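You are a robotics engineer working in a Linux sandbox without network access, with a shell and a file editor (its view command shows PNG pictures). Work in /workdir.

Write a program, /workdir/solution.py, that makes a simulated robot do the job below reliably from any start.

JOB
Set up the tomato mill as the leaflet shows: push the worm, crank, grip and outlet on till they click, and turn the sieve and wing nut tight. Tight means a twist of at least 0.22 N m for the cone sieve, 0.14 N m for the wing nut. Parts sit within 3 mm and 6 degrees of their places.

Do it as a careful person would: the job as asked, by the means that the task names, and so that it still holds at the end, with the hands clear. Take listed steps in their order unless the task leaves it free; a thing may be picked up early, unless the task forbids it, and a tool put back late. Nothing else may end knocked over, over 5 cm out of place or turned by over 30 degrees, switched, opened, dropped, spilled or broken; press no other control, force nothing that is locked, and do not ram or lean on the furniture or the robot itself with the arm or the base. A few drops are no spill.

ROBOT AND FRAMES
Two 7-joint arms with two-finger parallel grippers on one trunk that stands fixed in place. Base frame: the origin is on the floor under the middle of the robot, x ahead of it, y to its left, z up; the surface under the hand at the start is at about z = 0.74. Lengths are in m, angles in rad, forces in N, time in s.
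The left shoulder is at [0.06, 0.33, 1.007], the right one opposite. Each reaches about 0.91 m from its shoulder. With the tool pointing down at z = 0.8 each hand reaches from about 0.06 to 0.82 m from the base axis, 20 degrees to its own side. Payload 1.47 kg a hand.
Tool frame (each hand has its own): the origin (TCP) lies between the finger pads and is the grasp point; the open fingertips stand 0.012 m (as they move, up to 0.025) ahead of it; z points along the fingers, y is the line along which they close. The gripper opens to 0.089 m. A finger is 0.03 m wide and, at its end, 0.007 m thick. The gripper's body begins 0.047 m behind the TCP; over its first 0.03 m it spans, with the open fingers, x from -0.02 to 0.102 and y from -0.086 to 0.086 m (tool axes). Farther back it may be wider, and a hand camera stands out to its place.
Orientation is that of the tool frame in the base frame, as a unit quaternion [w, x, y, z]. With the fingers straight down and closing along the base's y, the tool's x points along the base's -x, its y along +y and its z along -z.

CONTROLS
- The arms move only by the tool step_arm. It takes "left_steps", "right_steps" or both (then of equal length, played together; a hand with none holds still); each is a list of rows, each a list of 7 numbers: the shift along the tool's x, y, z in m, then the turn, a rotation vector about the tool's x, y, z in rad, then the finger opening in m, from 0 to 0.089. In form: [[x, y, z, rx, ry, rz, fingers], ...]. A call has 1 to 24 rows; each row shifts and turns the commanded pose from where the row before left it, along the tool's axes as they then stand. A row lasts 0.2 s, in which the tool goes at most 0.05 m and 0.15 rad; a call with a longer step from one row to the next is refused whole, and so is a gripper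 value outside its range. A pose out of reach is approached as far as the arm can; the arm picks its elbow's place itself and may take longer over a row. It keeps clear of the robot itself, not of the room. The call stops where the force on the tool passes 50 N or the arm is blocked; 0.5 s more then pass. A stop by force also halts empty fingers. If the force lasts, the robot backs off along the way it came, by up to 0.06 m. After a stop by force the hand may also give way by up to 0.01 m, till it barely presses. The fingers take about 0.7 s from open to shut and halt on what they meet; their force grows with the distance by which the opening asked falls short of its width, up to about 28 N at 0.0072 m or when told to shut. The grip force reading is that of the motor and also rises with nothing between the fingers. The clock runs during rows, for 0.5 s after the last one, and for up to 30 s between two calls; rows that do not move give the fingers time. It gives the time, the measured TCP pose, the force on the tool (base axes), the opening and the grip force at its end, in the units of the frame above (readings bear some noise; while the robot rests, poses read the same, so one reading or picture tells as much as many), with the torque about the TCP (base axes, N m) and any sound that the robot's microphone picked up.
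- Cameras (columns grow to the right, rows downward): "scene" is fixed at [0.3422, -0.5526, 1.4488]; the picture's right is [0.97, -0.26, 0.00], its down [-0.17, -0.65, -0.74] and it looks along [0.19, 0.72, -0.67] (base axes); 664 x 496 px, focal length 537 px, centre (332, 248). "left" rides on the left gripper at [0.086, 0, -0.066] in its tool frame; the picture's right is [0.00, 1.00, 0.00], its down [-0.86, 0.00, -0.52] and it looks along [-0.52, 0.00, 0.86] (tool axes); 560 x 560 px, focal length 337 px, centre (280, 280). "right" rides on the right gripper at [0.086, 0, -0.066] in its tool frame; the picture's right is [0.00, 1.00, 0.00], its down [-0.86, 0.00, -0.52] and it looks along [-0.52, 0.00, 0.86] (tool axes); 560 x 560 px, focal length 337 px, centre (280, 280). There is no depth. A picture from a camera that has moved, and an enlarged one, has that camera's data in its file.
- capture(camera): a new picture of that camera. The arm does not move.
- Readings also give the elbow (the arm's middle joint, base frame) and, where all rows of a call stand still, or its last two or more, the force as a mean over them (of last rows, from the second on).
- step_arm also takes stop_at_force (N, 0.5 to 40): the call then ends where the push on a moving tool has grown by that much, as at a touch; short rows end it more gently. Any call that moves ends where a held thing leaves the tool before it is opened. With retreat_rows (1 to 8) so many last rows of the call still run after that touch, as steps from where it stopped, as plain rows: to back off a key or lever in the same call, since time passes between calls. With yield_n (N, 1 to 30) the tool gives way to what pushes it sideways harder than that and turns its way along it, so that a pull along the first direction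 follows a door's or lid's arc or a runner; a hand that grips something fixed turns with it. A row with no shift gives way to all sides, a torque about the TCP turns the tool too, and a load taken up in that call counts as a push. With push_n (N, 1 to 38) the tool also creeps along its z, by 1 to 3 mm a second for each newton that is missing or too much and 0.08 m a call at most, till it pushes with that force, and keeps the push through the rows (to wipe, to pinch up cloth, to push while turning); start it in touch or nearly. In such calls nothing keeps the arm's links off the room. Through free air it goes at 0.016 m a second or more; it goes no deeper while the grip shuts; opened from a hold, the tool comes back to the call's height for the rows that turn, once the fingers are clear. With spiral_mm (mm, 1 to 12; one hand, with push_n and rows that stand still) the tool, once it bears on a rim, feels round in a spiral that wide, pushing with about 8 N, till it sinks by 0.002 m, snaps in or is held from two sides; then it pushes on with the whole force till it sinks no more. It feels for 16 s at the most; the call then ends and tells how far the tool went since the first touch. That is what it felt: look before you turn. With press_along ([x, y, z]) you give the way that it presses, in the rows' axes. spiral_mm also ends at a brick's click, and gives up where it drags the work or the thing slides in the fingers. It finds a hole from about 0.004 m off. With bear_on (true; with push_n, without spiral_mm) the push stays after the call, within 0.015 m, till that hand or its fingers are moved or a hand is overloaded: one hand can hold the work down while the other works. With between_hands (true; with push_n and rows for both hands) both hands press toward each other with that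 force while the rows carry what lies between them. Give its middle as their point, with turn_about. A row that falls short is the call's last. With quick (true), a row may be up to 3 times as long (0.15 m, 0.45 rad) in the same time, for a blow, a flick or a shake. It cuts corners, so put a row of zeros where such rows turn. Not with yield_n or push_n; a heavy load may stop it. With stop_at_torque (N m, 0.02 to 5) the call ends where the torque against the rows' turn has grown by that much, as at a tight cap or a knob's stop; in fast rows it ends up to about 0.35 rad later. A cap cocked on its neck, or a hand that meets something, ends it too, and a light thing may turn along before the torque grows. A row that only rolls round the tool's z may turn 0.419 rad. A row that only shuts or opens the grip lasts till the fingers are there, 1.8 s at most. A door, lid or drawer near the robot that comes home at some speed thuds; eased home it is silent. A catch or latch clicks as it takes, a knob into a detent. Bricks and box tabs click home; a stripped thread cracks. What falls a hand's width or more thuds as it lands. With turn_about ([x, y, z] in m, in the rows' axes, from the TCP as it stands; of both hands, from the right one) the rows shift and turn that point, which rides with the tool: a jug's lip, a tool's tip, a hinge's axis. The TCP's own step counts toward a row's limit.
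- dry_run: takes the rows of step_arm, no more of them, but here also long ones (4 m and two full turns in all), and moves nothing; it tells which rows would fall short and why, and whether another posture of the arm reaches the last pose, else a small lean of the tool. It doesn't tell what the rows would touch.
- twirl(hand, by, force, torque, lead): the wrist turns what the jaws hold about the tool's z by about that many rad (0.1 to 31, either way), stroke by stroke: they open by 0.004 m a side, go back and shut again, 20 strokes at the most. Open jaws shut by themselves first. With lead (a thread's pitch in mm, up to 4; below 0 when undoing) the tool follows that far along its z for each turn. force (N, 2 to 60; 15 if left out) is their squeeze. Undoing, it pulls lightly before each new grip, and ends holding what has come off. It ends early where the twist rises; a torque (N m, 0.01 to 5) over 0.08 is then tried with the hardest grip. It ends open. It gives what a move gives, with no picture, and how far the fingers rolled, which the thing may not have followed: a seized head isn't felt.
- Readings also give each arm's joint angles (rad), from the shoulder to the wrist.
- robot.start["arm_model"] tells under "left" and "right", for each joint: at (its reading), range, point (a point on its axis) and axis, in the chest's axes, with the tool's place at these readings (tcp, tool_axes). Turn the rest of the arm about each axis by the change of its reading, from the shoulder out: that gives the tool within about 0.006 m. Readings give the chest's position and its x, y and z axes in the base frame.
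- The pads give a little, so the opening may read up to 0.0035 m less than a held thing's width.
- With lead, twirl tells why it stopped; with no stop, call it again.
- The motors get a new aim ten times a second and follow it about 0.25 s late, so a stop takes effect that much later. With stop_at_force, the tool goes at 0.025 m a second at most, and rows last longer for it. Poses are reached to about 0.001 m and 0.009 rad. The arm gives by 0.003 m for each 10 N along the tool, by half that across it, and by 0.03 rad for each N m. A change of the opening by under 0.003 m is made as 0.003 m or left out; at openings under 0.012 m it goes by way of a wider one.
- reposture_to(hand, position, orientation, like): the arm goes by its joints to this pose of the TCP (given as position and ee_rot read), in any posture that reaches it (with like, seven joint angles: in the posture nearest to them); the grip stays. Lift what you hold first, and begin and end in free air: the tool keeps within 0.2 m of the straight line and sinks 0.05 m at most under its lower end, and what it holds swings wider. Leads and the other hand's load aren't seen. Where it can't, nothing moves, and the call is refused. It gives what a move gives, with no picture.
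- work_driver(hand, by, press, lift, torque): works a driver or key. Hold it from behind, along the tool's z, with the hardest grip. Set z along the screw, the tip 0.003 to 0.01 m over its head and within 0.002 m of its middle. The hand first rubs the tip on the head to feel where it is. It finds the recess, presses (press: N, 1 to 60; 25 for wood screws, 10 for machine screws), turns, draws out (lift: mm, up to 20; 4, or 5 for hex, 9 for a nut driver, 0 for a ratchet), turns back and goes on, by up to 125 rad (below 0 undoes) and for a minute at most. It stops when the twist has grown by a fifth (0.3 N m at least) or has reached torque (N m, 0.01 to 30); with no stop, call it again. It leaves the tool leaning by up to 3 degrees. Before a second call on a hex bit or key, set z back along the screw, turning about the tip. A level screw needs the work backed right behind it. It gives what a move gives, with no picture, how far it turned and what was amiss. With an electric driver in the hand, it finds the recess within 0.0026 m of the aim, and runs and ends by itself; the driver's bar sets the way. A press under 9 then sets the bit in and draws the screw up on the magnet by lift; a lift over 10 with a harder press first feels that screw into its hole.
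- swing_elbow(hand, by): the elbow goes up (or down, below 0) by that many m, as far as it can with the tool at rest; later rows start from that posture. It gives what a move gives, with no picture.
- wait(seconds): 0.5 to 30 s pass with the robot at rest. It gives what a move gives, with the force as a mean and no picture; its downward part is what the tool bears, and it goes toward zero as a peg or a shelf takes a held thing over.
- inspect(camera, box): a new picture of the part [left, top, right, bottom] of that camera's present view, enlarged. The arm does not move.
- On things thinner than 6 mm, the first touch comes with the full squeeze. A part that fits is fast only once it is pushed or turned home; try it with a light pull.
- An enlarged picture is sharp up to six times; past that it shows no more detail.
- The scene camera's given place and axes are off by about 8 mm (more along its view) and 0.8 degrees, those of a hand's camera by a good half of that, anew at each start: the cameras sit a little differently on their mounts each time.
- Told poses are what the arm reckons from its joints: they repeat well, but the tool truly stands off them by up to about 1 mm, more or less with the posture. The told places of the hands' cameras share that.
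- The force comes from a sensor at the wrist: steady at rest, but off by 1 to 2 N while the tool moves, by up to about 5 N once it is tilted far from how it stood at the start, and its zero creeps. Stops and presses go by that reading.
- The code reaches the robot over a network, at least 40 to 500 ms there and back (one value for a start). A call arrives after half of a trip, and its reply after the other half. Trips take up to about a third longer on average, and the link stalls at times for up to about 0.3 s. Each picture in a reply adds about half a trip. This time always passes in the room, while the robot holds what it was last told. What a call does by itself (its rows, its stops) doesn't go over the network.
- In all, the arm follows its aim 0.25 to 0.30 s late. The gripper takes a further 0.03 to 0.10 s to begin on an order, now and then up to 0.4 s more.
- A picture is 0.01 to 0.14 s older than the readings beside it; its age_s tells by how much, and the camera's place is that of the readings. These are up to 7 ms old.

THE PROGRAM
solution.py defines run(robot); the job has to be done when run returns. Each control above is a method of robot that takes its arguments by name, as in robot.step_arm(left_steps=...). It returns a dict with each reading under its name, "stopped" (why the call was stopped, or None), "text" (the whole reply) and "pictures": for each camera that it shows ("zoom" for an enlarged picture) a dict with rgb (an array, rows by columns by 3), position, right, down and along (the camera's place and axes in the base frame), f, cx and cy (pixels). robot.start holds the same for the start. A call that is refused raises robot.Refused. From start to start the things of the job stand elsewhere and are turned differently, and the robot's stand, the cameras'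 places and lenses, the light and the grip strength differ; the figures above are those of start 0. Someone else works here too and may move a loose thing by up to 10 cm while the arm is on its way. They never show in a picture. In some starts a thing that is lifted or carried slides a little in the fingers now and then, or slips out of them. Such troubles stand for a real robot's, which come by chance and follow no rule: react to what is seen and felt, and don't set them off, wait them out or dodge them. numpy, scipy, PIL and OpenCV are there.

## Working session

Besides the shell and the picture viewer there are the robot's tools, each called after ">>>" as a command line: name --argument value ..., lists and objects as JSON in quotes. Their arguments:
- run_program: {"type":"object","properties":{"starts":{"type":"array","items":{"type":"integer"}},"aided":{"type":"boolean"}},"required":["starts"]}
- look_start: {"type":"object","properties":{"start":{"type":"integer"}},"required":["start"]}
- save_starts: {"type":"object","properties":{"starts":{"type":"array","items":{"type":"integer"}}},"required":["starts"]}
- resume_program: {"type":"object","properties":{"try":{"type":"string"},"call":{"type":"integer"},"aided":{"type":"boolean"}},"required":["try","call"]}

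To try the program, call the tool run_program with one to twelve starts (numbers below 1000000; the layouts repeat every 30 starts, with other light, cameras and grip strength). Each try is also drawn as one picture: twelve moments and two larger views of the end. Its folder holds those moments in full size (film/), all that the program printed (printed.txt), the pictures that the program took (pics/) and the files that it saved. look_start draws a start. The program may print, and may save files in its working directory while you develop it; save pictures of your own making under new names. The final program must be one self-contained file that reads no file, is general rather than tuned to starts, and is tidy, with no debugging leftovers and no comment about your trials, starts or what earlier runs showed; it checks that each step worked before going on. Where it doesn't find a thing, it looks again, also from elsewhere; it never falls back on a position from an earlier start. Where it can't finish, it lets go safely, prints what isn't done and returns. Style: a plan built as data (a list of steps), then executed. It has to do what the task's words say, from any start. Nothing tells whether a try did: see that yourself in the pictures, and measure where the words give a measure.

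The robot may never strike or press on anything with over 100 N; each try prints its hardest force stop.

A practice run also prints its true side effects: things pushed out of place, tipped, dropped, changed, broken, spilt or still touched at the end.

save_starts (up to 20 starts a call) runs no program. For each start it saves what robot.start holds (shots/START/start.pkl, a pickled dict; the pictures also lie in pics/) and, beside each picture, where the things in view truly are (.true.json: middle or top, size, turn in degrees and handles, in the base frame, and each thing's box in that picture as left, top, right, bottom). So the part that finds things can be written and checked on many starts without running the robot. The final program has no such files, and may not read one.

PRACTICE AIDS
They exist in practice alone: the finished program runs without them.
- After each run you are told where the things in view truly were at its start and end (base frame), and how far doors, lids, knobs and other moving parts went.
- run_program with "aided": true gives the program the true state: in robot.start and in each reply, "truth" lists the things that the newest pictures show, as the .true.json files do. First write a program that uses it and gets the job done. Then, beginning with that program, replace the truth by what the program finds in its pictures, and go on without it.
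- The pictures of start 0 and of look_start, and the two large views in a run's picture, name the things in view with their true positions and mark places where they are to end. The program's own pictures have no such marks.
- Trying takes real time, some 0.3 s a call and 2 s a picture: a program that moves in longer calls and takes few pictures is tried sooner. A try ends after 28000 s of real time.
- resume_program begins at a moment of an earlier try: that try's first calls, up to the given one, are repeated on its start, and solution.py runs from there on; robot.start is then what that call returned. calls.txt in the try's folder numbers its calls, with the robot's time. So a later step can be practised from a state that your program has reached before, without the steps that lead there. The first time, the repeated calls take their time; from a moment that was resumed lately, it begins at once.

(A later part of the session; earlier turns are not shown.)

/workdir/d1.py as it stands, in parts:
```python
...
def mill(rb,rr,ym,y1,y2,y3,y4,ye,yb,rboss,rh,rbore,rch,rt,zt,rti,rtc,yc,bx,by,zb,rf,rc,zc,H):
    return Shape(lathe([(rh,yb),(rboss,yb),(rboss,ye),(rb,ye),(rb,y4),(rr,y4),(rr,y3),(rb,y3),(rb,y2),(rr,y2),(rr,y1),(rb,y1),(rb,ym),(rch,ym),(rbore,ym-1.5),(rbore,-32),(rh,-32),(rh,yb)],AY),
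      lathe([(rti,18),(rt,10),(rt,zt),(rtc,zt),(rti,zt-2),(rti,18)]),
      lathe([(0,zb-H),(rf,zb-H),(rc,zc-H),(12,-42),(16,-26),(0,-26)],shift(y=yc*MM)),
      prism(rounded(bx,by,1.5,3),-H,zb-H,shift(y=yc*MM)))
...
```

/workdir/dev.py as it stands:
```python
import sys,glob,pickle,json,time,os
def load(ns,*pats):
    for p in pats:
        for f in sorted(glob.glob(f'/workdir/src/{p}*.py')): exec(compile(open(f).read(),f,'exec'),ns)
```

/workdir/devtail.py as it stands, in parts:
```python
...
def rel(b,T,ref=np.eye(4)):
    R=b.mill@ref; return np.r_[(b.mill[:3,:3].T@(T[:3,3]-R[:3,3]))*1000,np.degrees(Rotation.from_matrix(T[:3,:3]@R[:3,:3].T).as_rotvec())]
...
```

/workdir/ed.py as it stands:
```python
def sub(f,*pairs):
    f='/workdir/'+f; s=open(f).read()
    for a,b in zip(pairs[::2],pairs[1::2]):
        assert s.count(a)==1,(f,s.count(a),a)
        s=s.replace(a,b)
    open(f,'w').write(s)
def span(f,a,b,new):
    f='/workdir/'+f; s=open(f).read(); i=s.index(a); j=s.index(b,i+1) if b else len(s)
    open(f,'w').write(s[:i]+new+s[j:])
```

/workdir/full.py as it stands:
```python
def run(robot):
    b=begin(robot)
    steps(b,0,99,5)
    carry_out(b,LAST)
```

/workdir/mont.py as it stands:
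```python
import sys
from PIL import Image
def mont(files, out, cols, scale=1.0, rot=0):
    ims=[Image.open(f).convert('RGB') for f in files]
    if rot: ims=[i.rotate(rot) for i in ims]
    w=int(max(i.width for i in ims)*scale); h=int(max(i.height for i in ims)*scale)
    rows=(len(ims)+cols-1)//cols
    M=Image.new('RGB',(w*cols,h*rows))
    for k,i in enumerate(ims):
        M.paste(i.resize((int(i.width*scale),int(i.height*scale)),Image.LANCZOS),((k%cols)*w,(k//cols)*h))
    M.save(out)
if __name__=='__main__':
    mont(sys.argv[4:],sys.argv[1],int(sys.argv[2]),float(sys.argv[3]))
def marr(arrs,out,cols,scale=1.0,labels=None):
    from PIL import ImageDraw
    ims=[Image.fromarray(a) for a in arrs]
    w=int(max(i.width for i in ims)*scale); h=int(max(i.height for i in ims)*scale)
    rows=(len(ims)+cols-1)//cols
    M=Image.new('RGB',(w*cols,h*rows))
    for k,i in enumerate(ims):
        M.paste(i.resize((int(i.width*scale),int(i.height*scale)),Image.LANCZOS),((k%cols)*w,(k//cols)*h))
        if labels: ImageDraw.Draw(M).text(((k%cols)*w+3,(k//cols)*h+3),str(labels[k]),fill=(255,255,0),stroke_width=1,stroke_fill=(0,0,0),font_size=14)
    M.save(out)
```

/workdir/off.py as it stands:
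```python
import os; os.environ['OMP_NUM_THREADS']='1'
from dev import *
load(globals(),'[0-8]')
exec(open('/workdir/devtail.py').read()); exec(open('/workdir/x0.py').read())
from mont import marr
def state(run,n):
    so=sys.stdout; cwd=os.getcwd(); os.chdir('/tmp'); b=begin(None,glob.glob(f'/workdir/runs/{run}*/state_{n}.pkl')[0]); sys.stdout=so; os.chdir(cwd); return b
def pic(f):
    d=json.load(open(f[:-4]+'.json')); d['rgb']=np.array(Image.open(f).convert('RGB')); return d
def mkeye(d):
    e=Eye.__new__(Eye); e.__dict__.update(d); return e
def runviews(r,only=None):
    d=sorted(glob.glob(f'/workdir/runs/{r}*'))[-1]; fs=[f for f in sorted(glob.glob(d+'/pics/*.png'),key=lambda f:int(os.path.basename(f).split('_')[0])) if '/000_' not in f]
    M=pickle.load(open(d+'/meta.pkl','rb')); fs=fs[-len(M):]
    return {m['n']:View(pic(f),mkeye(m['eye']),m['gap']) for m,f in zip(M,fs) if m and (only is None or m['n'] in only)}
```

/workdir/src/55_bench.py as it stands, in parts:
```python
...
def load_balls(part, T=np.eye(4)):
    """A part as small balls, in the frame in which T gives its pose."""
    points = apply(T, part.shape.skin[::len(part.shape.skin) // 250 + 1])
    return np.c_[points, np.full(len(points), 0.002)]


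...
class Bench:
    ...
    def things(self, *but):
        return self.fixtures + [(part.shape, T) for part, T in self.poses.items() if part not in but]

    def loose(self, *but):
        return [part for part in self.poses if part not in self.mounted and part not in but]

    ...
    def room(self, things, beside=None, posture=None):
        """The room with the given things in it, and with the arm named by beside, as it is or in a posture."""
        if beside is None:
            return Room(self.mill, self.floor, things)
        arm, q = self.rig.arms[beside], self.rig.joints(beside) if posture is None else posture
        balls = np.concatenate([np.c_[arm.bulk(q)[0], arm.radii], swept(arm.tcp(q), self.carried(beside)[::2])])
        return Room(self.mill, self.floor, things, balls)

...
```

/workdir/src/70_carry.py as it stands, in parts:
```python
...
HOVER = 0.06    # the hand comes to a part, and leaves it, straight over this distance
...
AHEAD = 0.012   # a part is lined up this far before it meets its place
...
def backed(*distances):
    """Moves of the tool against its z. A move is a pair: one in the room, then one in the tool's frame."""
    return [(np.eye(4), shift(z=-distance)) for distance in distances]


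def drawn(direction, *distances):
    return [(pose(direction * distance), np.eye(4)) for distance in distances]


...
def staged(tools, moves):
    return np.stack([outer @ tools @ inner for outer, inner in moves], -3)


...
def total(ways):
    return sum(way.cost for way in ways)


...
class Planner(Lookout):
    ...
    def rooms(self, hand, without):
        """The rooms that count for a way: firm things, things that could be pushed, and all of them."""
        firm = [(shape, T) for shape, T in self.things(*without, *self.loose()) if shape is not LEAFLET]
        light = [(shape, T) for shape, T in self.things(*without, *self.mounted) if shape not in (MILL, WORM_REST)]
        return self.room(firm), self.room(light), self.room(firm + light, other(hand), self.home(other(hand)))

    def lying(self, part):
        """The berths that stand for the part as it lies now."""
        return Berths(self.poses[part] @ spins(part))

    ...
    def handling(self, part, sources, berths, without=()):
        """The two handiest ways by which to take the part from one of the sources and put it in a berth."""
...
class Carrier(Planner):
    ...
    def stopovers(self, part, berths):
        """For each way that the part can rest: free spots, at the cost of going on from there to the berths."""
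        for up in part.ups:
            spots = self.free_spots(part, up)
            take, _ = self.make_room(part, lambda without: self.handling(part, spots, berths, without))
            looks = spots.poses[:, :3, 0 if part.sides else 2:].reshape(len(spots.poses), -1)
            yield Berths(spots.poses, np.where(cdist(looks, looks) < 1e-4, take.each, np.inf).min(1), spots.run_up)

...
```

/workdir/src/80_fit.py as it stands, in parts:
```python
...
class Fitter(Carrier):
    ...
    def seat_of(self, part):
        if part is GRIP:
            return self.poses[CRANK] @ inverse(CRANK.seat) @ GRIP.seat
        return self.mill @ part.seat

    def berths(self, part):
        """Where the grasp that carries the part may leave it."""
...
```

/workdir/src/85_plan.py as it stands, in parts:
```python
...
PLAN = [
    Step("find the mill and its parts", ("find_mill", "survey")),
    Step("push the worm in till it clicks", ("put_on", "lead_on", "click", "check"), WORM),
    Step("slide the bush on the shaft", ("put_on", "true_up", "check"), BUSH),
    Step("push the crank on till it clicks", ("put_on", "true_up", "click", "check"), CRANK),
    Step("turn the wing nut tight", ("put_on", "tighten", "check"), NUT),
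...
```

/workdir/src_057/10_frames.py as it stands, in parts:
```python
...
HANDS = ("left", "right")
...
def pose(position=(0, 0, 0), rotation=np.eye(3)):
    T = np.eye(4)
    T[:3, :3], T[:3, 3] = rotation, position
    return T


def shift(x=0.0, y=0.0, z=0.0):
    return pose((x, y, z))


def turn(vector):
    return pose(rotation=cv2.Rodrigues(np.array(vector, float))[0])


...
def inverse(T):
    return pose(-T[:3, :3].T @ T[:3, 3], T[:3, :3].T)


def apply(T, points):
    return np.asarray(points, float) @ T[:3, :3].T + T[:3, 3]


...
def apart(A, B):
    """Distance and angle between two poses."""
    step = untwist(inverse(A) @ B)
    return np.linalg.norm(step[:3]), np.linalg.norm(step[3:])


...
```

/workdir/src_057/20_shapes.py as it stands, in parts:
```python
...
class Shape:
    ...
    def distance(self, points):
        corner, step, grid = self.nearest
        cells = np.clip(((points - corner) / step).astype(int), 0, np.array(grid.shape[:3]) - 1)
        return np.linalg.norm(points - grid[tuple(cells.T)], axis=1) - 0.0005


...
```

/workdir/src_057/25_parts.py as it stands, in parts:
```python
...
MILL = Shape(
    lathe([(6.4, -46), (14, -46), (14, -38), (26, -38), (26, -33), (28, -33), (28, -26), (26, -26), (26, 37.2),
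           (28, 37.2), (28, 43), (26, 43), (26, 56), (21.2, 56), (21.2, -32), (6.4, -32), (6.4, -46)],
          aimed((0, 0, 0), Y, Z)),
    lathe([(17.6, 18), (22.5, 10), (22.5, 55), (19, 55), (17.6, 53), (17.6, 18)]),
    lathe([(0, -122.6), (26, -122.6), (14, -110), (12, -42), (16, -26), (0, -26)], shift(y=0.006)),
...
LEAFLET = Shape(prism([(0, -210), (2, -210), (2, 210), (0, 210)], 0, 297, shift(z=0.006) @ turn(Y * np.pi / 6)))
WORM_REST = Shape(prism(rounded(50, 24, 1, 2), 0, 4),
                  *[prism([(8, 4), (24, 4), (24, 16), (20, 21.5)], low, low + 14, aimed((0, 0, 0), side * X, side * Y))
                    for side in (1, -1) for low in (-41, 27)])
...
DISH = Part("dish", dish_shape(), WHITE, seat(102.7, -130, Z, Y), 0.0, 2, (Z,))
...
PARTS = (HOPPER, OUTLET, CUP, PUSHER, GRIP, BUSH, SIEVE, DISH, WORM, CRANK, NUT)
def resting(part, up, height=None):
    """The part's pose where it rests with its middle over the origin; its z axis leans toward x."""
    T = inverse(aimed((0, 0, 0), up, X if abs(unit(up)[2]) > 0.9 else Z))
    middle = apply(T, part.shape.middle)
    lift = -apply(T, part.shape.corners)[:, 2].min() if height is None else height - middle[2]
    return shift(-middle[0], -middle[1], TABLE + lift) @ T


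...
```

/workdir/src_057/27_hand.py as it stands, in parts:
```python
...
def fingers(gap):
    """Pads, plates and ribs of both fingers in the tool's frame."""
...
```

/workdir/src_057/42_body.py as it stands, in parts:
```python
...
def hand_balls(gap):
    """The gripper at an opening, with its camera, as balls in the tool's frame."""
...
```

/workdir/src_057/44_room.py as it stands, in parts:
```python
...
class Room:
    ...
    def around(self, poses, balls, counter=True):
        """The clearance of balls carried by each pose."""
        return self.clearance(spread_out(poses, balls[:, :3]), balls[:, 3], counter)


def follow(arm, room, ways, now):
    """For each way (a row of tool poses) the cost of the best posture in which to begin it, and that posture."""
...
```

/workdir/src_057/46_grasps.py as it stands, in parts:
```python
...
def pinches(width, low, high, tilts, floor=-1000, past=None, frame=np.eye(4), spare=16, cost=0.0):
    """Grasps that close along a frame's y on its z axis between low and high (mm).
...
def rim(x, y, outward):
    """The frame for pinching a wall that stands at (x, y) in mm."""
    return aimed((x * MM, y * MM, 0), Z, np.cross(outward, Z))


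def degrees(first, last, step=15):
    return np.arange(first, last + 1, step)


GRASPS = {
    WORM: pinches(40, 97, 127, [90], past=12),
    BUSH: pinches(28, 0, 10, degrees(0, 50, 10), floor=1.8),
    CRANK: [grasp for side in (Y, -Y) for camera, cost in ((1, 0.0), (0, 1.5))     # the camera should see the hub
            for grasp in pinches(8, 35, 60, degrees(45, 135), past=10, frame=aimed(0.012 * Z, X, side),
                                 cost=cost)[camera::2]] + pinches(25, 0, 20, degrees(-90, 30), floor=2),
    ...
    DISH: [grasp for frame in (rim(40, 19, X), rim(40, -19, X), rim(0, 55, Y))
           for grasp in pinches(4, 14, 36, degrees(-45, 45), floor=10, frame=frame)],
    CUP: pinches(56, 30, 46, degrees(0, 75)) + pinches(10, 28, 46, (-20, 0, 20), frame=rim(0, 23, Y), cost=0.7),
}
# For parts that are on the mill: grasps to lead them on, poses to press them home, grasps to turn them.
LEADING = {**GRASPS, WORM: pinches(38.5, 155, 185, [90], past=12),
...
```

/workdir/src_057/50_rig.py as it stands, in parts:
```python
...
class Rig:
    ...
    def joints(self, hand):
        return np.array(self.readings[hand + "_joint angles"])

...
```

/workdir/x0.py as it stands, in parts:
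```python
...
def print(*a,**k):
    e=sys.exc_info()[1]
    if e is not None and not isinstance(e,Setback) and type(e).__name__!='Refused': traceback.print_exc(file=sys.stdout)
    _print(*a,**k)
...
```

```bash
cd /workdir; ./ov | uniq | sed -e 's/\[ *[0-9]*\] [a-z ]* [0-9]*\/[0-9]*; //g' | cut -c1-200;  ./lg 058_start23 200 | awk '/===== set the dish/{f=1} f' | head -20
```

```text
## 058_start16
[611] cup 1285/143;
## 058_start17
turn the wing nut tight: the fingers did not close on the wing nut
turn the wing nut tight: a part has been moved
[610] cup 1257/156;
## 058_start18
slide the bush on the shaft: the fingers did not close on the bush
slide the bush on the shaft: a part has been moved
[611] cup 1231/165;
## 058_start19
[572] cup 1160/177;
## 058_start20
[640] cup 1281/175;
## 058_start21
set the dish under the sieve: the left arm stopped on its way: stopped in row 7 (left hand): the force on the tool changed by as much as was asked; the commanded pose now
[647] cup 1233/167;
## 058_start22
set the dish under the sieve: a part has been moved
[665] cup 1328/201;
## 058_start23
set the dish under the sieve: no hand can bring the dish to its place
set the dish under the sieve: no hand can bring the dish to its place
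[541] dish FAILED real 1149s cpu 171s
[541] ===== set the dish under the sieve
[541] > put_on (dish)
[541] > set_aside (dish . .)
[541] < set_aside (dish . .) False cpu 0.5
set the dish under the sieve: no hand can bring the dish to its place
[541] SNAPSHOT setback real 1144s cpu 167s
[541] > put_on (dish)
[541] > set_aside (dish . .)
[541] < set_aside (dish . .) False cpu 0.5
set the dish under the sieve: no hand can bring the dish to its place
[541] SNAPSHOT setback real 1145s cpu 168s
[541] > put_on (dish)
[541] > set_aside (dish . .)
[541] < set_aside (dish . .) False cpu 0.5
set the dish under the sieve: no hand can bring the dish to its place
[541] SNAPSHOT setback real 1147s cpu 169s
[541] > put_on (dish)
[541] > set_aside (dish . .)
[541] < set_aside (dish . .) False cpu 0.5
set the dish under the sieve: no hand can bring the dish to its place
```

```bash
cd /workdir && cat > t30.py <<'E'
from off import *
from off import _desc
b=state('058_start23',541); part=DISH; berths=b.berths(part)
np.set_printoptions(precision=2,suppress=True,linewidth=220)
print(b.mill[:2,3],[(rel(b,T)[:3]) for s,T in b.fixtures])
for hand in HANDS:
    firm,light,whole=b.rooms(hand,(part,))
    for k,g in enumerate(GRASPS[part]):
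        moves=drawn(berths.run_up, 1, 0.5) + backed(0, HOVER / 2, HOVER)
        tools=staged(berths.poses@g.tool,moves); c=firm.around(tools,hand_balls(g.opening)).min(1)*1000
        if c.max()>-2: print(hand,k,'firm',c,'reach',follow(b.rig.arms[hand],whole,tools,b.rig.joints(hand))[0],'z',tools[:,0,:3,2].ravel(),'p',(tools[:,2,:3,3]-ORG).ravel()*1000)
E
python t30.py; ./lg 058_start21 230 | awk '/===== set the dish/{f=1} f' | grep -v "wait\|glance" | head -36 | sed -e 's/like=.*//'; for s in 17 18; do ./lg 058_start$s 160 | grep -B7 -A12 "did not close" | grep -v "reposture\|wait\|glance\|handling\|boxed"; done
```

```text
[0.55 0.02] [array([0., 0., 0.]), array([ 177.31,   75.07, -127.82]), array([-181.5 ,  107.43, -129.69])]
left 0 firm [-2.71  3.78] reach [0.65  inf] z [ 0.71  0.   -0.71 -0.71 -0.   -0.71] p [-27.57 142.67 -93.01  27.31  62.73 -93.01]
left 2 firm [ -1.18 -11.2 ] reach [0.71  inf] z [ 0.5   0.   -0.87 -0.5  -0.   -0.87] p [-25.09 142.67 -92.24  24.83  62.73 -92.24]
left 25 firm [ -1.66 -10.46] reach [1.09 0.93] z [-0.5  -0.   -0.87  0.5   0.   -0.87] p [ 24.73 142.73 -92.24 -24.99  62.67 -92.24]
left 27 firm [-1.33 -4.73] reach [ inf 0.56] z [-0.71 -0.   -0.71  0.71  0.   -0.71] p [ 27.21 142.73 -93.01 -27.47  62.67 -93.01]
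right 0 firm [-2.71  3.78] reach [0.2 inf] z [ 0.71  0.   -0.71 -0.71 -0.   -0.71] p [-27.57 142.67 -93.01  27.31  62.73 -93.01]
right 2 firm [ -1.18 -11.2 ] reach [0.27  inf] z [ 0.5   0.   -0.87 -0.5  -0.   -0.87] p [-25.09 142.67 -92.24  24.83  62.73 -92.24]
right 25 firm [ -1.66 -10.46] reach [ inf 0.54] z [-0.5  -0.   -0.87  0.5   0.   -0.87] p [ 24.73 142.73 -92.24 -24.99  62.67 -92.24]
right 27 firm [-1.33 -4.73] reach [ inf 0.22] z [-0.71 -0.   -0.71  0.71  0.   -0.71] p [ 27.21 142.73 -93.01 -27.47  62.67 -93.01]
[573] ===== set the dish under the sieve
[573] > put_on (dish)
[573] > set_aside (dish . .)
[573] < handling (dish . . ()) (Way(0.47 left w4 tilt45 at [-190. -120. -130.] z [-0. -0.71 -0.71]) Way(0.47 left w4 tilt45 at [ -0. 103. -130.] z [ 0.71 0. -0.71])) cpu 0.4
[573] < handling (dish . .) (Way(0.04 left w4 tilt0 at [ 8. 368. -131.] z [-0. -0. -1.]) Way(0.95 left w4 tilt0 at [-190. -120. -130.] z [ 0. 0. -1.])) cpu 7.9
[573] > pick (dish Way(0.04 left w4 tilt0 at [ 8. 368. -131.] z [-0. -0. -1.]))
 574 t=982.1 l p=[-46.52 214.7 -0.66] F=[-0.6 0.3 -0.2] M=[-0.04 -0.11 -0.01] g=19.6/0.0 
 575 t=983.5 reposture_to l p=[-30.94 346.11 -33.01] F=[-0.6 0.5 -0.3] M=[-0.07 -0.11 -0.01] g=19.6/0.0 dq 0.01 
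[577] close_look left dish 0.8 [656.89 586.83 757.34] moved [0.5 0.08]
 580 t=985.9 l p=[-30.23 345.41 -44.27] F=[-0.4 0.5 -0.2] M=[-0.06 -0.08 -0.01] g=19.6/0.0 
 581 t=988.6 l {stop_at_force: 5} p=[-30.77 345.43 -93.67] F=[-0.6 0.3 -0.1] M=[-0.04 -0.1 -0.01] g=19.6/0.0 
 582 t=989.8 l p=[-30.77 345.43 -93.57] F=[ 0. 0.5 -0.2] M=[-0.1 -0.08 -0.01] g=4.0/26.0 
 583 t=992.2 l {stop_at_force: 8} p=[-31.24 345.6 -54.37] F=[-0.6 0.3 -2. ] M=[-0.07 -0.04 -0.01] g=4.0/25.9 
[584] load dish 0.7677014005821592 change in tool [-0.2 0.84 -1.37 0.17 0.42 -0.06] middle [ 7.54 368.49 -72.74]
[584] TRUTH sauce dish [ 6.63 368.81 -72.76] yaw 55.0 tilt 0 {}
[584] > put_down (left .)
[584] > line_up (left .)
 585 t=995.7 reposture_to l p=[-70.61 344.82 -15.9 ] F=[-0.6 0.3 -1.6] M=[-0.07 -0.05 -0.02] g=4.0/25.7 dq 0.00 
 586 t=997.3 reposture_to l p=[-211.44 125.74 -2.01] F=[-0.3 0.4 -2. ] M=[-0.08 0. 0. ] g=4.0/26.3 dq 0.06 
 587 t=999.4 reposture_to l p=[-231.83 -99.42 -68.05] F=[-0.5 0.5 -2. ] M=[-0.04 -0.03 0. ] g=4.0/25.9 dq 0.10 
[589] load dish 0.7599758413918686 change in tool [ 0.09 -0.01 -0.14 0.16 -0.13 0.06] middle [-190.14 -119.35 -87.34]
[589] TRUTH sauce dish [-190.37 -119.19 -87.76] yaw 0.0 tilt 0 {}
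 590 t=1001.5 l p=[-230.27 -101.46 -75.52] F=[ 0. 0.1 -1.9] M=[0. 0. 0.] g=4.0/26.0 
[590] < line_up (left .) . cpu 1.6
[590] > slide (left . . .)
 591 t=1004.2 l {stop_at_force: 4} p=[-230.78 -101.08 -93.22] F=[-0.5 0.4 -1.8] M=[-0.02 -0.03 -0.01] g=4.0/26.0 STOP | stopped in row 10 (left hand): dF
 592 t=1005.9 l {push_n: 1.0, yield_n: 6} p=[-230.58 -101.18 -93.42] F=[-0.6 0.1 -0.1] M=[ 0.06 -0.03 -0.01] g=4.0/25.5 
[592] < slide (left . . .) True cpu 0.0
 593 t=1007.7 l p=[-231.08 -102.28 -94.12] F=[-0.4 0.4 -0.1] M=[-0.04 -0.08 0. ] g=16.0/0.1 
 594 t=1009.5 l p=[-231.14 -101.61 -33.92] F=[-0.5 0.4 -0.5] M=[-0.04 -0.09 -0.01] g=16.0/0.0 
[595] close_look left dish 0.75 [458.98 98.95 757.67] moved [0.57 0.02]
[595] < set_aside (dish . .) True cpu 10.7
[595] < handling (dish . . ()) (Way(0.18 left w4 tilt45 at [-190. -120. -130.] z [ 0. -0.71 -0.71]) Way(0.49 left w4 tilt45 at [ -0. 103. -130.] z [ 0.71 0. -0.71])) cpu 0.2
[595] > pick (dish Way(0.18 left w4 tilt45 at [-190. -120. -130.] z [ 0. -0.71 -0.71]))
 596 t=1011.2 reposture_to l p=[-233.53 -101.76 20.87] F=[-0.5 0.2 0.1] M=[-0.02 -0.1 -0.02] g=16.0/0.0 dq 0.01 
 597 t=1013.5 reposture_to l p=[-230.15 -50.2 -50.26] F=[-0.3 0.1 -0.2] M=[-0.01 -0.05 0.02] g=16.0/0.0 dq 0.12 
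 237 t=440.0 r p=[ -83.59 -117.51 -63.25] F=[ 0.4 0. -0.9] M=[-0.01 -0.03 0.01] g=36.9/0.1 
 238 t=442.6 r {stop_at_force: 5} p=[ -52.87 -110.95 -98.94] F=[ 0.5 -0.1 -1.1] M=[ 0.01 -0.04 0. ] g=36.9/0.0 
 239 t=444.0 r p=[ -52.97 -110.85 -99.04] F=[ 0.4 -0.2 -0.9] M=[ 0.02 -0.02 0.02] g=0.0/22.3 
 240 t=445.3 r p=[ -52.97 -110.85 -99.04] F=[ 0.5 -0.1 -0.9] M=[ 0. -0.02 0.02] g=36.1/0.0 
 241 t=446.9 r p=[ -92.19 -118.71 -52.55] F=[ 0.5 -0.2 -1. ] M=[ 0.01 -0.04 0.02] g=36.1/0.1 
turn the wing nut tight: the fingers did not close on the wing nut
[241] SNAPSHOT setback real 584s cpu 96s
[241] > put_on (wing nut)
[241] > pick (wing nut Way(0.49 right w20 tilt40 at [ -48. -110. -130.] z [ 0.63 0.13 -0.77]
[244] close_look right wing nut 0.09 [558.8 -37.05 752.35] moved [7.6 0.83]
[244] > search (wing nut .)
[248] close_look right wing nut 0.7 [644.08 -76.53 752.32] moved [0.38 0.56]
 146 t=258.0 r p=[ -16.98 -124.11 -64.23] F=[-0.7 0.5 -0.2] M=[-0.04 -0.08 -0.04] g=43.5/0.0 
 147 t=260.6 r {stop_at_force: 5} p=[ 13.13 -124.45 -100.42] F=[-0.6 0.2 -0.3] M=[ 0.01 -0.08 0. ] g=43.5/0.1 
 148 t=262.0 r p=[ 12.63 -124.95 -100.72] F=[-0.6 0.2 -0.4] M=[-0.01 -0.09 -0.02] g=0.0/21.1 
 149 t=263.3 r p=[ 12.63 -124.95 -100.72] F=[-0.5 0.1 -0.4] M=[ 0. -0.07 -0.01] g=43.5/0.1 
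 150 t=264.8 r p=[ -26.08 -124.8 -54.83] F=[-0.3 -0.1 -0.7] M=[ 0.03 -0.08 0.02] g=43.5/0.1 
slide the bush on the shaft: the fingers did not close on the bush
[150] SNAPSHOT setback real 372s cpu 69s
[150] > put_on (bush)
[150] > pick (bush Way(0.73 right w28 tilt40 at [ 18. -125. -130.] z [ 0.64 -0. -0.77]))
[153] close_look right bush 0.04 [667.05 -9.57 744.57] moved [4.21 0. ]
[153] > search (bush .)
```

```bash
cd /workdir && cat > t30.py <<'E'
from off import *
from off import _desc
names={id(p.shape):p.name for p in PARTS}; names[id(MILL)]='mill'; names[id(WORM_REST)]='rest'; names[id(LEAFLET)]='leaf'
for run,n in (('058_start23',541),('058_start21',573)):
  b=state(run,n); part=DISH; berths=b.berths(part)
  np.set_printoptions(precision=2,suppress=True,linewidth=220)
  for p in b.mounted: print(p.name,rel(b,b.poses[p],p.seat)[:3],end='; ')
  print()
  for k,g in enumerate(GRASPS[part]):
    moves=drawn(berths.run_up, 1, 0.5) + backed(0, HOVER / 2, HOVER)
    for tools in staged(berths.poses@g.tool,moves):
        if tools[0,0,3]>ORG[0] or tools[0,0,2]<0.4: continue
        cs={names[id(s)]:b.room([(s,T)]).around(tools,hand_balls(g.opening)).min()*1000 for s,T in b.things(part)}
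        w=min(cs,key=cs.get)
        if cs[w]>-8: print(k,w,'%.1f'%cs[w],'z',tools[0,:3,2],'x',tools[0,:3,0],'p',(tools[2,:3,3]-ORG)*1000)
E
python t30.py;  ./lg 058_start21 230 | awk '/===== set the dish/{f=1} f' | grep -v "wait\|glance" | tail -n +37 | head -24 | sed -e 's/like=.*//'
```

```text
worm [0. 0. 0.]; bush [0. 0. 0.]; crank [0. 0. 0.]; wing nut [0. 0. 0.]; grip [-1.19 -0.    0.01]; sieve [0. 0. 0.]; outlet [0. 0. 0.]; hopper [0. 0. 0.]; pusher [0. 0. 0.]; cup [0. 0. 0.]; 
0 rest -2.7 z [ 0.71  0.   -0.71] x [-0.71 -0.   -0.71] p [-27.57 142.67 -93.01]
1 outlet -5.3 z [ 0.71  0.   -0.71] x [0.71 0.   0.71] p [-27.57 142.67 -93.01]
2 cup -1.2 z [ 0.5   0.   -0.87] x [-0.87 -0.   -0.5 ] p [-25.09 142.67 -92.24]
27 rest -4.7 z [ 0.71  0.   -0.71] x [-0.71 -0.   -0.71] p [-27.47  62.67 -93.01]
worm [0. 0. 0.]; bush [0. 0. 0.]; crank [0. 0. 0.]; wing nut [0. 0. 0.]; grip [0.12 0.   0.  ]; sieve [0. 0. 0.]; outlet [0. 0. 0.]; hopper [0. 0. 0.]; pusher [0. 0. 0.]; cup [0. 0. 0.]; 
0 cup -1.0 z [ 0.71  0.   -0.71] x [-0.71 -0.   -0.71] p [-27.49 142.68 -93.01]
1 outlet -5.4 z [ 0.71  0.   -0.71] x [0.71 0.   0.71] p [-27.49 142.68 -93.01]
2 cup -1.1 z [ 0.5   0.   -0.87] x [-0.87 -0.   -0.5 ] p [-25.01 142.68 -92.24]
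27 mill 4.0 z [ 0.71  0.   -0.71] x [-0.71 -0.   -0.71] p [-27.43  62.68 -93.01]
 599 t=1015.3 l p=[-230.25 -50.4 -50.16] F=[-0.5 0.2 -0.2] M=[-0.03 -0.07 0.05] g=20.0/0.0 
[600] close_look left dish 0.75 [459.23 97.64 758.09] moved [1.4 0.24]
 603 t=1016.8 l p=[-231.21 -60.29 -59.19] F=[-0.4 0.2 -0.1] M=[-0.01 -0.06 0.04] g=20.0/0.1 
 604 t=1019.3 l {stop_at_force: 5} p=[-230.16 -94.53 -92.55] F=[-0.4 0.2 -0.2] M=[-0.03 -0.06 0.03] g=20.0/0.1 
 605 t=1020.5 l p=[-230.26 -94.63 -92.55] F=[-0.7 0. 0. ] M=[-0.03 -0.08 0.03] g=4.0/25.5 
 606 t=1022.9 l {stop_at_force: 8} p=[-230.31 -94.28 -53.45] F=[-0.3 0.1 -1.8] M=[0.01 0.01 0.03] g=4.0/25.8 
[607] load dish 0.8337596718342702 change in tool [-0.11 0.73 -0.84 0.12 0.04 0.22] middle [-188.95 -120.97 -71.81]
[607] TRUTH sauce dish [-189.37 -120.19 -72.76] yaw 0.0 tilt 0 {}
[607] > line_up (left .)
 608 t=1026.0 reposture_to l p=[-171.18 -59.2 11.94] F=[-0.4 0.1 -1.9] M=[ 0.01 -0.01 0.02] g=4.0/26.5 dq 0.09 
 609 t=1027.2 reposture_to l p=[-149.01 -19.15 -29.64] F=[-0.5 0.1 -1.7] M=[ 0. -0.01 0.03] g=4.0/26.0 dq 0.13 
 610 t=1028.3 reposture_to l p=[-145.93 15.82 -54.68] F=[-0.5 0. -1.7] M=[-0.02 -0.03 0.02] g=4.0/26.6 dq 0.04 
 611 t=1030.5 l {stop_at_force: 8} p=[-148.33 43. -64.81] F=[-0.1 -0.2 -1.5] M=[-0.01 0. 0.01] g=4.0/25.5 
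 612 t=1032.6 l {stop_at_force: 8} p=[-156.03 67.2 -70.13] F=[ 0.1 0.1 -1. ] M=[-0.04 0.02 -0.01] g=4.0/26.0 STOP | stopped in row 7 (left hand): dF
set the dish under the sieve: the left arm stopped on its way: stopped in row 7 (left hand): dF
[612] SNAPSHOT setback real 1196s cpu 163s
[613] load dish 0.8116514479811445 change in tool [ 0.39 0.13 -0.26 0.44 -0.96 0.06] middle [-124.48 100.97 -93.79]
[613] TRUTH sauce dish [-125.37 100.81 -93.76] yaw 73.0 tilt 17 {}
[613] > put_on (dish)
[613] > line_up (left .)
 614 t=1035.5 l {stop_at_force: 8} p=[-113.67 69.5 -63.69] F=[-0.6 0.1 -1.7] M=[-0.07 -0.06 -0.01] g=4.0/26.1 
 615 t=1036.8 reposture_to l p=[-63.84 60.59 -42.07] F=[-0.7 -0.1 -1.5] M=[-0.04 -0.05 0. ] g=4.0/26.0 dq 0.03 
 616 t=1037.9 reposture_to l p=[-25.91 61.09 -81.84] F=[-0.5 0.1 -1.6] M=[-0.07 -0.04 -0.01] g=4.0/26.2 dq 0.03 
[618] load dish 0.8213128540384498 change in tool [ 0.04 0.1 0.03 -0.06 0.07 -0.15] middle [ -0.23 102.57 -100.15]
```

```bash
cd /workdir && cat > t32.py <<'E'
from off import *
names={id(p.shape):p.name for p in PARTS}; names[id(MILL)]='mill'; names[id(WORM_REST)]='rest'; names[id(LEAFLET)]='leaf'
b=state('058_start23',541); part=DISH; berths=b.berths(part)
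np.set_printoptions(precision=2,suppress=True,linewidth=220)
rooms={names[id(s)]:b.room([(s,T)]) for s,T in b.things(part) if s is not LEAFLET}
wh={h:b.rooms(h,(part,))[2] for h in HANDS}
moves=drawn(berths.run_up, 1, 0.5) + backed(0, HOVER / 2, HOVER)
for spare in (12,):
 for floor in (10,15):
  for along in (26,19,12,5):
    for s in (1,-1):
      for g in pinches(4,14,36,np.r_[degrees(-65,-20,5),degrees(20,65,5)],floor=floor,frame=rim(40,s*along,X),spare=spare):
        for tools in staged(berths.poses@g.tool,moves):
            if tools[2,0,3]>ORG[0] or tools[0,0,2]<0.3: continue
            if (berths.poses[0]@rim(40,s*along,X))[0,3]>ORG[0] and apart(tools[2],berths.poses[0]@g.tool)[0]<1e-4 or (berths.poses[1]@rim(40,s*along,X))[0,3]>ORG[0] and apart(tools[2],berths.poses[1]@g.tool)[0]<1e-4: continue
            cs={k:r.around(tools,hand_balls(g.opening)).min()*1000 for k,r in rooms.items()}
            rest=cs.pop('rest'); w=min(cs,key=cs.get)
            own=min(fingers(gp).distance(apply(inverse(g.tool),part.shape.skin)).min() for gp in (g.opening,))*1000
            if cs[w]>2.5 and own>-0.5: print(spare,floor,along,'tilt %.0f'%np.degrees(np.arcsin(tools[0,0,2])),'cam up' if tools[0,2,0]>0 else 'cam dn','p',np.round((tools[2,:3,3]-ORG)*1000),w,'%.1f rest %.1f own %.1f'%(cs[w],rest,own),[round(follow(b.rig.arms[h],wh[h],tools[None],b.rig.joints(h))[0][0],1) for h in HANDS])
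E
python t32.py | sed 's/np.float64//g'
```

```text
12 10 26 tilt 65 cam up p [-37. 143. -96.] cup 3.8 rest 8.3 own -0.0 [(0.6), (0.5)]
12 10 26 tilt 60 cam up p [-36. 143. -95.] cup 3.3 rest 9.3 own -0.2 [(0.6), (0.4)]
12 10 26 tilt 55 cam up p [-36. 143. -94.] cup 3.2 rest 9.2 own 0.1 [(0.7), (0.3)]
12 10 26 tilt 50 cam up p [-35. 143. -94.] cup 2.8 rest 9.2 own 0.1 [(0.5), (0.2)]
12 10 26 tilt 45 cam dn p [-35. 143. -93.] cup 2.8 rest -6.9 own 0.6 [(0.7), (0.2)]
12 10 26 tilt 40 cam dn p [-34. 143. -93.] cup 2.8 rest 2.8 own 1.7 [(0.7), (0.2)]
12 10 26 tilt 35 cam dn p [-33. 143. -92.] cup 3.4 rest 9.1 own 3.0 [(0.8), (0.2)]
12 10 26 tilt 30 cam dn p [-32. 143. -92.] cup 3.1 rest 9.1 own 3.9 [(1.4), (0.2)]
12 10 26 tilt 35 cam dn p [-33.  63. -92.] sieve 4.9 rest 9.1 own 2.4 [(0.6), (0.6)]
12 10 26 tilt 40 cam dn p [-34.  63. -93.] mill 4.8 rest 2.6 own 0.7 [(0.6), (0.4)]
12 10 26 tilt 45 cam dn p [-34.  63. -93.] mill 4.9 rest -7.3 own 0.4 [(0.6), (0.2)]
12 10 26 tilt 55 cam up p [-36.  63. -94.] sieve 5.0 rest 9.2 own 0.7 [(0.5), (0.4)]
12 10 26 tilt 60 cam up p [-36.  63. -95.] mill 4.4 rest 9.3 own 0.0 [(0.5), (0.6)]
12 10 26 tilt 65 cam up p [-37.  63. -96.] mill 4.6 rest 7.1 own 0.7 [(0.5), (0.6)]
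12 10 19 tilt 40 cam dn p [-27.  63. -93.] mill 5.0 rest 5.5 own 4.9 [(0.6), (0.7)]
12 10 19 tilt 45 cam dn p [-27.  63. -93.] mill 5.1 rest -4.7 own 4.9 [(0.6), (0.2)]
12 10 19 tilt 60 cam up p [-29.  63. -95.] mill 4.7 rest 9.3 own 3.5 [(0.5), (0.6)]
12 10 19 tilt 65 cam up p [-30.  63. -96.] mill 4.6 rest 9.3 own 0.4 [(0.5), (0.7)]
12 10 12 tilt 45 cam dn p [-20.  63. -93.] mill 4.6 rest 0.2 own 4.9 [(0.5), (0.3)]
12 10 12 tilt 65 cam up p [-23.  63. -96.] mill 5.4 rest 9.3 own 4.9 [(0.6), (0.7)]
12 10 5 tilt 65 cam up p [-16.  63. -96.] sieve 2.6 rest 9.3 own 4.9 [(0.6), (0.7)]
12 15 26 tilt 65 cam up p [-36. 143. -91.] cup 3.2 rest 13.1 own 0.4 [(0.6), (0.4)]
12 15 26 tilt 60 cam up p [-35. 143. -90.] cup 2.9 rest 14.3 own 0.7 [(0.6), (0.4)]
12 15 26 tilt 55 cam up p [-35. 143. -89.] cup 2.5 rest 14.2 own 1.2 [(0.6), (0.3)]
12 15 26 tilt 45 cam dn p [-34. 143. -88.] cup 2.6 rest -2.3 own 3.2 [(0.7), (0.2)]
12 15 26 tilt 40 cam dn p [-33. 143. -88.] cup 2.6 rest 7.7 own 4.3 [(0.7), (0.2)]
12 15 26 tilt 30 cam dn p [-32. 143. -87.] cup 2.5 rest 14.1 own 4.9 [(1.7), (0.2)]
12 15 26 tilt 35 cam dn p [-32.  63. -87.] sieve 5.0 rest 14.1 own 4.9 [(0.6), (0.6)]
12 15 26 tilt 40 cam dn p [-33.  63. -88.] mill 9.0 rest 7.5 own 4.5 [(0.6), (0.4)]
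12 15 26 tilt 45 cam dn p [-33.  63. -88.] mill 9.2 rest -2.6 own 3.2 [(0.6), (0.2)]
12 15 26 tilt 50 cam dn p [-34.  63. -89.] mill 4.3 rest -12.5 own 1.5 [(0.6), (0.4)]
12 15 26 tilt 55 cam up p [-35.  63. -89.] sieve 6.6 rest 14.2 own 0.4 [(0.5), (0.4)]
12 15 26 tilt 60 cam up p [-35.  63. -90.] mill 8.5 rest 14.3 own 0.4 [(0.5), (0.6)]
12 15 26 tilt 65 cam up p [-36.  63. -91.] mill 9.4 rest 12.1 own 0.2 [(0.5), (0.6)]
12 15 19 tilt 40 cam dn p [-26.  63. -88.] sieve 6.6 rest 10.2 own 4.9 [(0.5), (0.8)]
12 15 19 tilt 45 cam dn p [-26.  63. -88.] mill 9.4 rest -0.2 own 4.9 [(0.6), (0.2)]
12 15 19 tilt 50 cam dn p [-27.  63. -89.] mill 4.3 rest -7.7 own 4.9 [(0.6), (0.4)]
12 15 19 tilt 60 cam up p [-28.  63. -90.] sieve 8.2 rest 14.3 own 4.8 [(0.5), (0.6)]
12 15 19 tilt 65 cam up p [-29.  63. -91.] mill 8.8 rest 14.3 own 4.7 [(0.5), (0.6)]
12 15 12 tilt 45 cam dn p [-19.  63. -88.] sieve 7.8 rest 4.1 own 4.9 [(0.5), (0.5)]
12 15 12 tilt 50 cam dn p [-20.  63. -89.] mill 4.3 rest -1.8 own 4.9 [(0.6), (0.4)]
12 15 12 tilt 65 cam up p [-22.  63. -91.] mill 9.8 rest 14.3 own 4.9 [(0.5), (0.6)]
12 15 5 tilt 50 cam dn p [-13.  63. -89.] mill 4.3 rest 4.3 own 4.9 [(0.6), (0.4)]
12 15 5 tilt 65 cam up p [-15.  63. -91.] sieve 3.4 rest 14.3 own 4.9 [(0.5), (0.6)]
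```

>>> save_starts --starts '[10,11,12,13,14,15,16,17,18,19,20,21,22,23]'

```text
shots/10: start.pkl, pics/000_scene.true.json, pics/000_right.true.json, pics/000_left.true.json
shots/11: start.pkl, pics/000_scene.true.json, pics/000_right.true.json, pics/000_left.true.json
shots/12: start.pkl, pics/000_scene.true.json, pics/000_right.true.json, pics/000_left.true.json
shots/13: start.pkl, pics/000_scene.true.json, pics/000_right.true.json, pics/000_left.true.json
shots/14: start.pkl, pics/000_scene.true.json, pics/000_right.true.json, pics/000_left.true.json
shots/15: start.pkl, pics/000_scene.true.json, pics/000_right.true.json, pics/000_left.true.json
shots/16: start.pkl, pics/000_scene.true.json, pics/000_right.true.json, pics/000_left.true.json
shots/17: start.pkl, pics/000_scene.true.json, pics/000_right.true.json, pics/000_left.true.json
shots/18: start.pkl, pics/000_scene.true.json, pics/000_right.true.json, pics/000_left.true.json
shots/19: start.pkl, pics/000_scene.true.json, pics/000_right.true.json, pics/000_left.true.json
shots/20: start.pkl, pics/000_scene.true.json, pics/000_right.true.json, pics/000_left.true.json
shots/21: start.pkl, pics/000_scene.true.json, pics/000_right.true.json, pics/000_left.true.json
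shots/22: start.pkl, pics/000_scene.true.json, pics/000_right.true.json, pics/000_left.true.json
shots/23: start.pkl, pics/000_scene.true.json, pics/000_right.true.json, pics/000_left.true.json
```

```bash
cd /workdir && cat > p4.py <<'E'
from ed import *
sub('src/46_grasps.py','''           for grasp in pinches(4, 14, 36, degrees(-45, 45), floor=10, frame=frame)],
''','''           for grasp in pinches(4, 14, 36, degrees(-45, 45), floor=10, frame=frame)]
    + [grasp for side in (1, -1) for grasp in pinches(4, 14, 36, (37 * side, 60 * side), floor=13,
                                                      frame=rim(40, -22 * side, X), spare=12)],
''')
E
python p4.py; ./mk.sh "x0.py full.py"; cat > t33.py <<'E'
# can each part be fetched from every way that it can lie, at places where it may drop?
from off import *; from off import _desc
import io,contextlib
rng=np.random.default_rng(int(sys.argv[1]))
for s in sys.argv[2:]:
    L=open(f'runs/058_start{s}/log.txt').read(); ns=[int(n) for n in re.findall(r'\[ *(\d+)\] SNAPSHOT [a-z ]* done',L)]
    for n,st in zip(ns,PLAN[1:12]):
        b=state(f'058_start{s}',n); p=st.part; out=[]
        a=b.poses[p][:2,3].copy(); z=(b.seat_of(p)@shift(z=p.travel+AHEAD))[:2,3]
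        for up in p.ups:
          for rep in range(2):
            for _ in range(200):
                T=shift(*(a+(z-a)*rng.uniform()+rng.normal(0,0.03,2)))@turn(Z*rng.uniform(0,7))@resting(p,up)
                if b.room(b.things(p)).around(T[None],load_balls(p),counter=False)[0]>0: break
            b.poses[p]=T; berths=b.berths(p); loose=b.loose(p); keep={e:b.poses.pop(e) for e in loose}
            with contextlib.redirect_stdout(io.StringIO()):
                c=total(b.handling(p,b.lying(p),berths)); c2=np.nan
                if c>4: c2=min(total(b.handling(p,b.lying(p),sp)) for sp in b.stopovers(p,berths))
            b.poses.update(keep)
            out.append('%.1f'%c+('' if c<=4 else '>%.1f'%c2)+(' @%s'%np.round(rel(b,T@pose(p.shape.middle))[:2]) if not min(c,c2)<8 else ''))
          out.append('|')
        print(s,p.name,' '.join(out),flush=True)
E
(python t33.py 1 16 19 > o1.txt 2>&1 &  python t33.py 2 21 23 > o2.txt 2>&1 &) ; sleep 1
```

```text
(no output)
```

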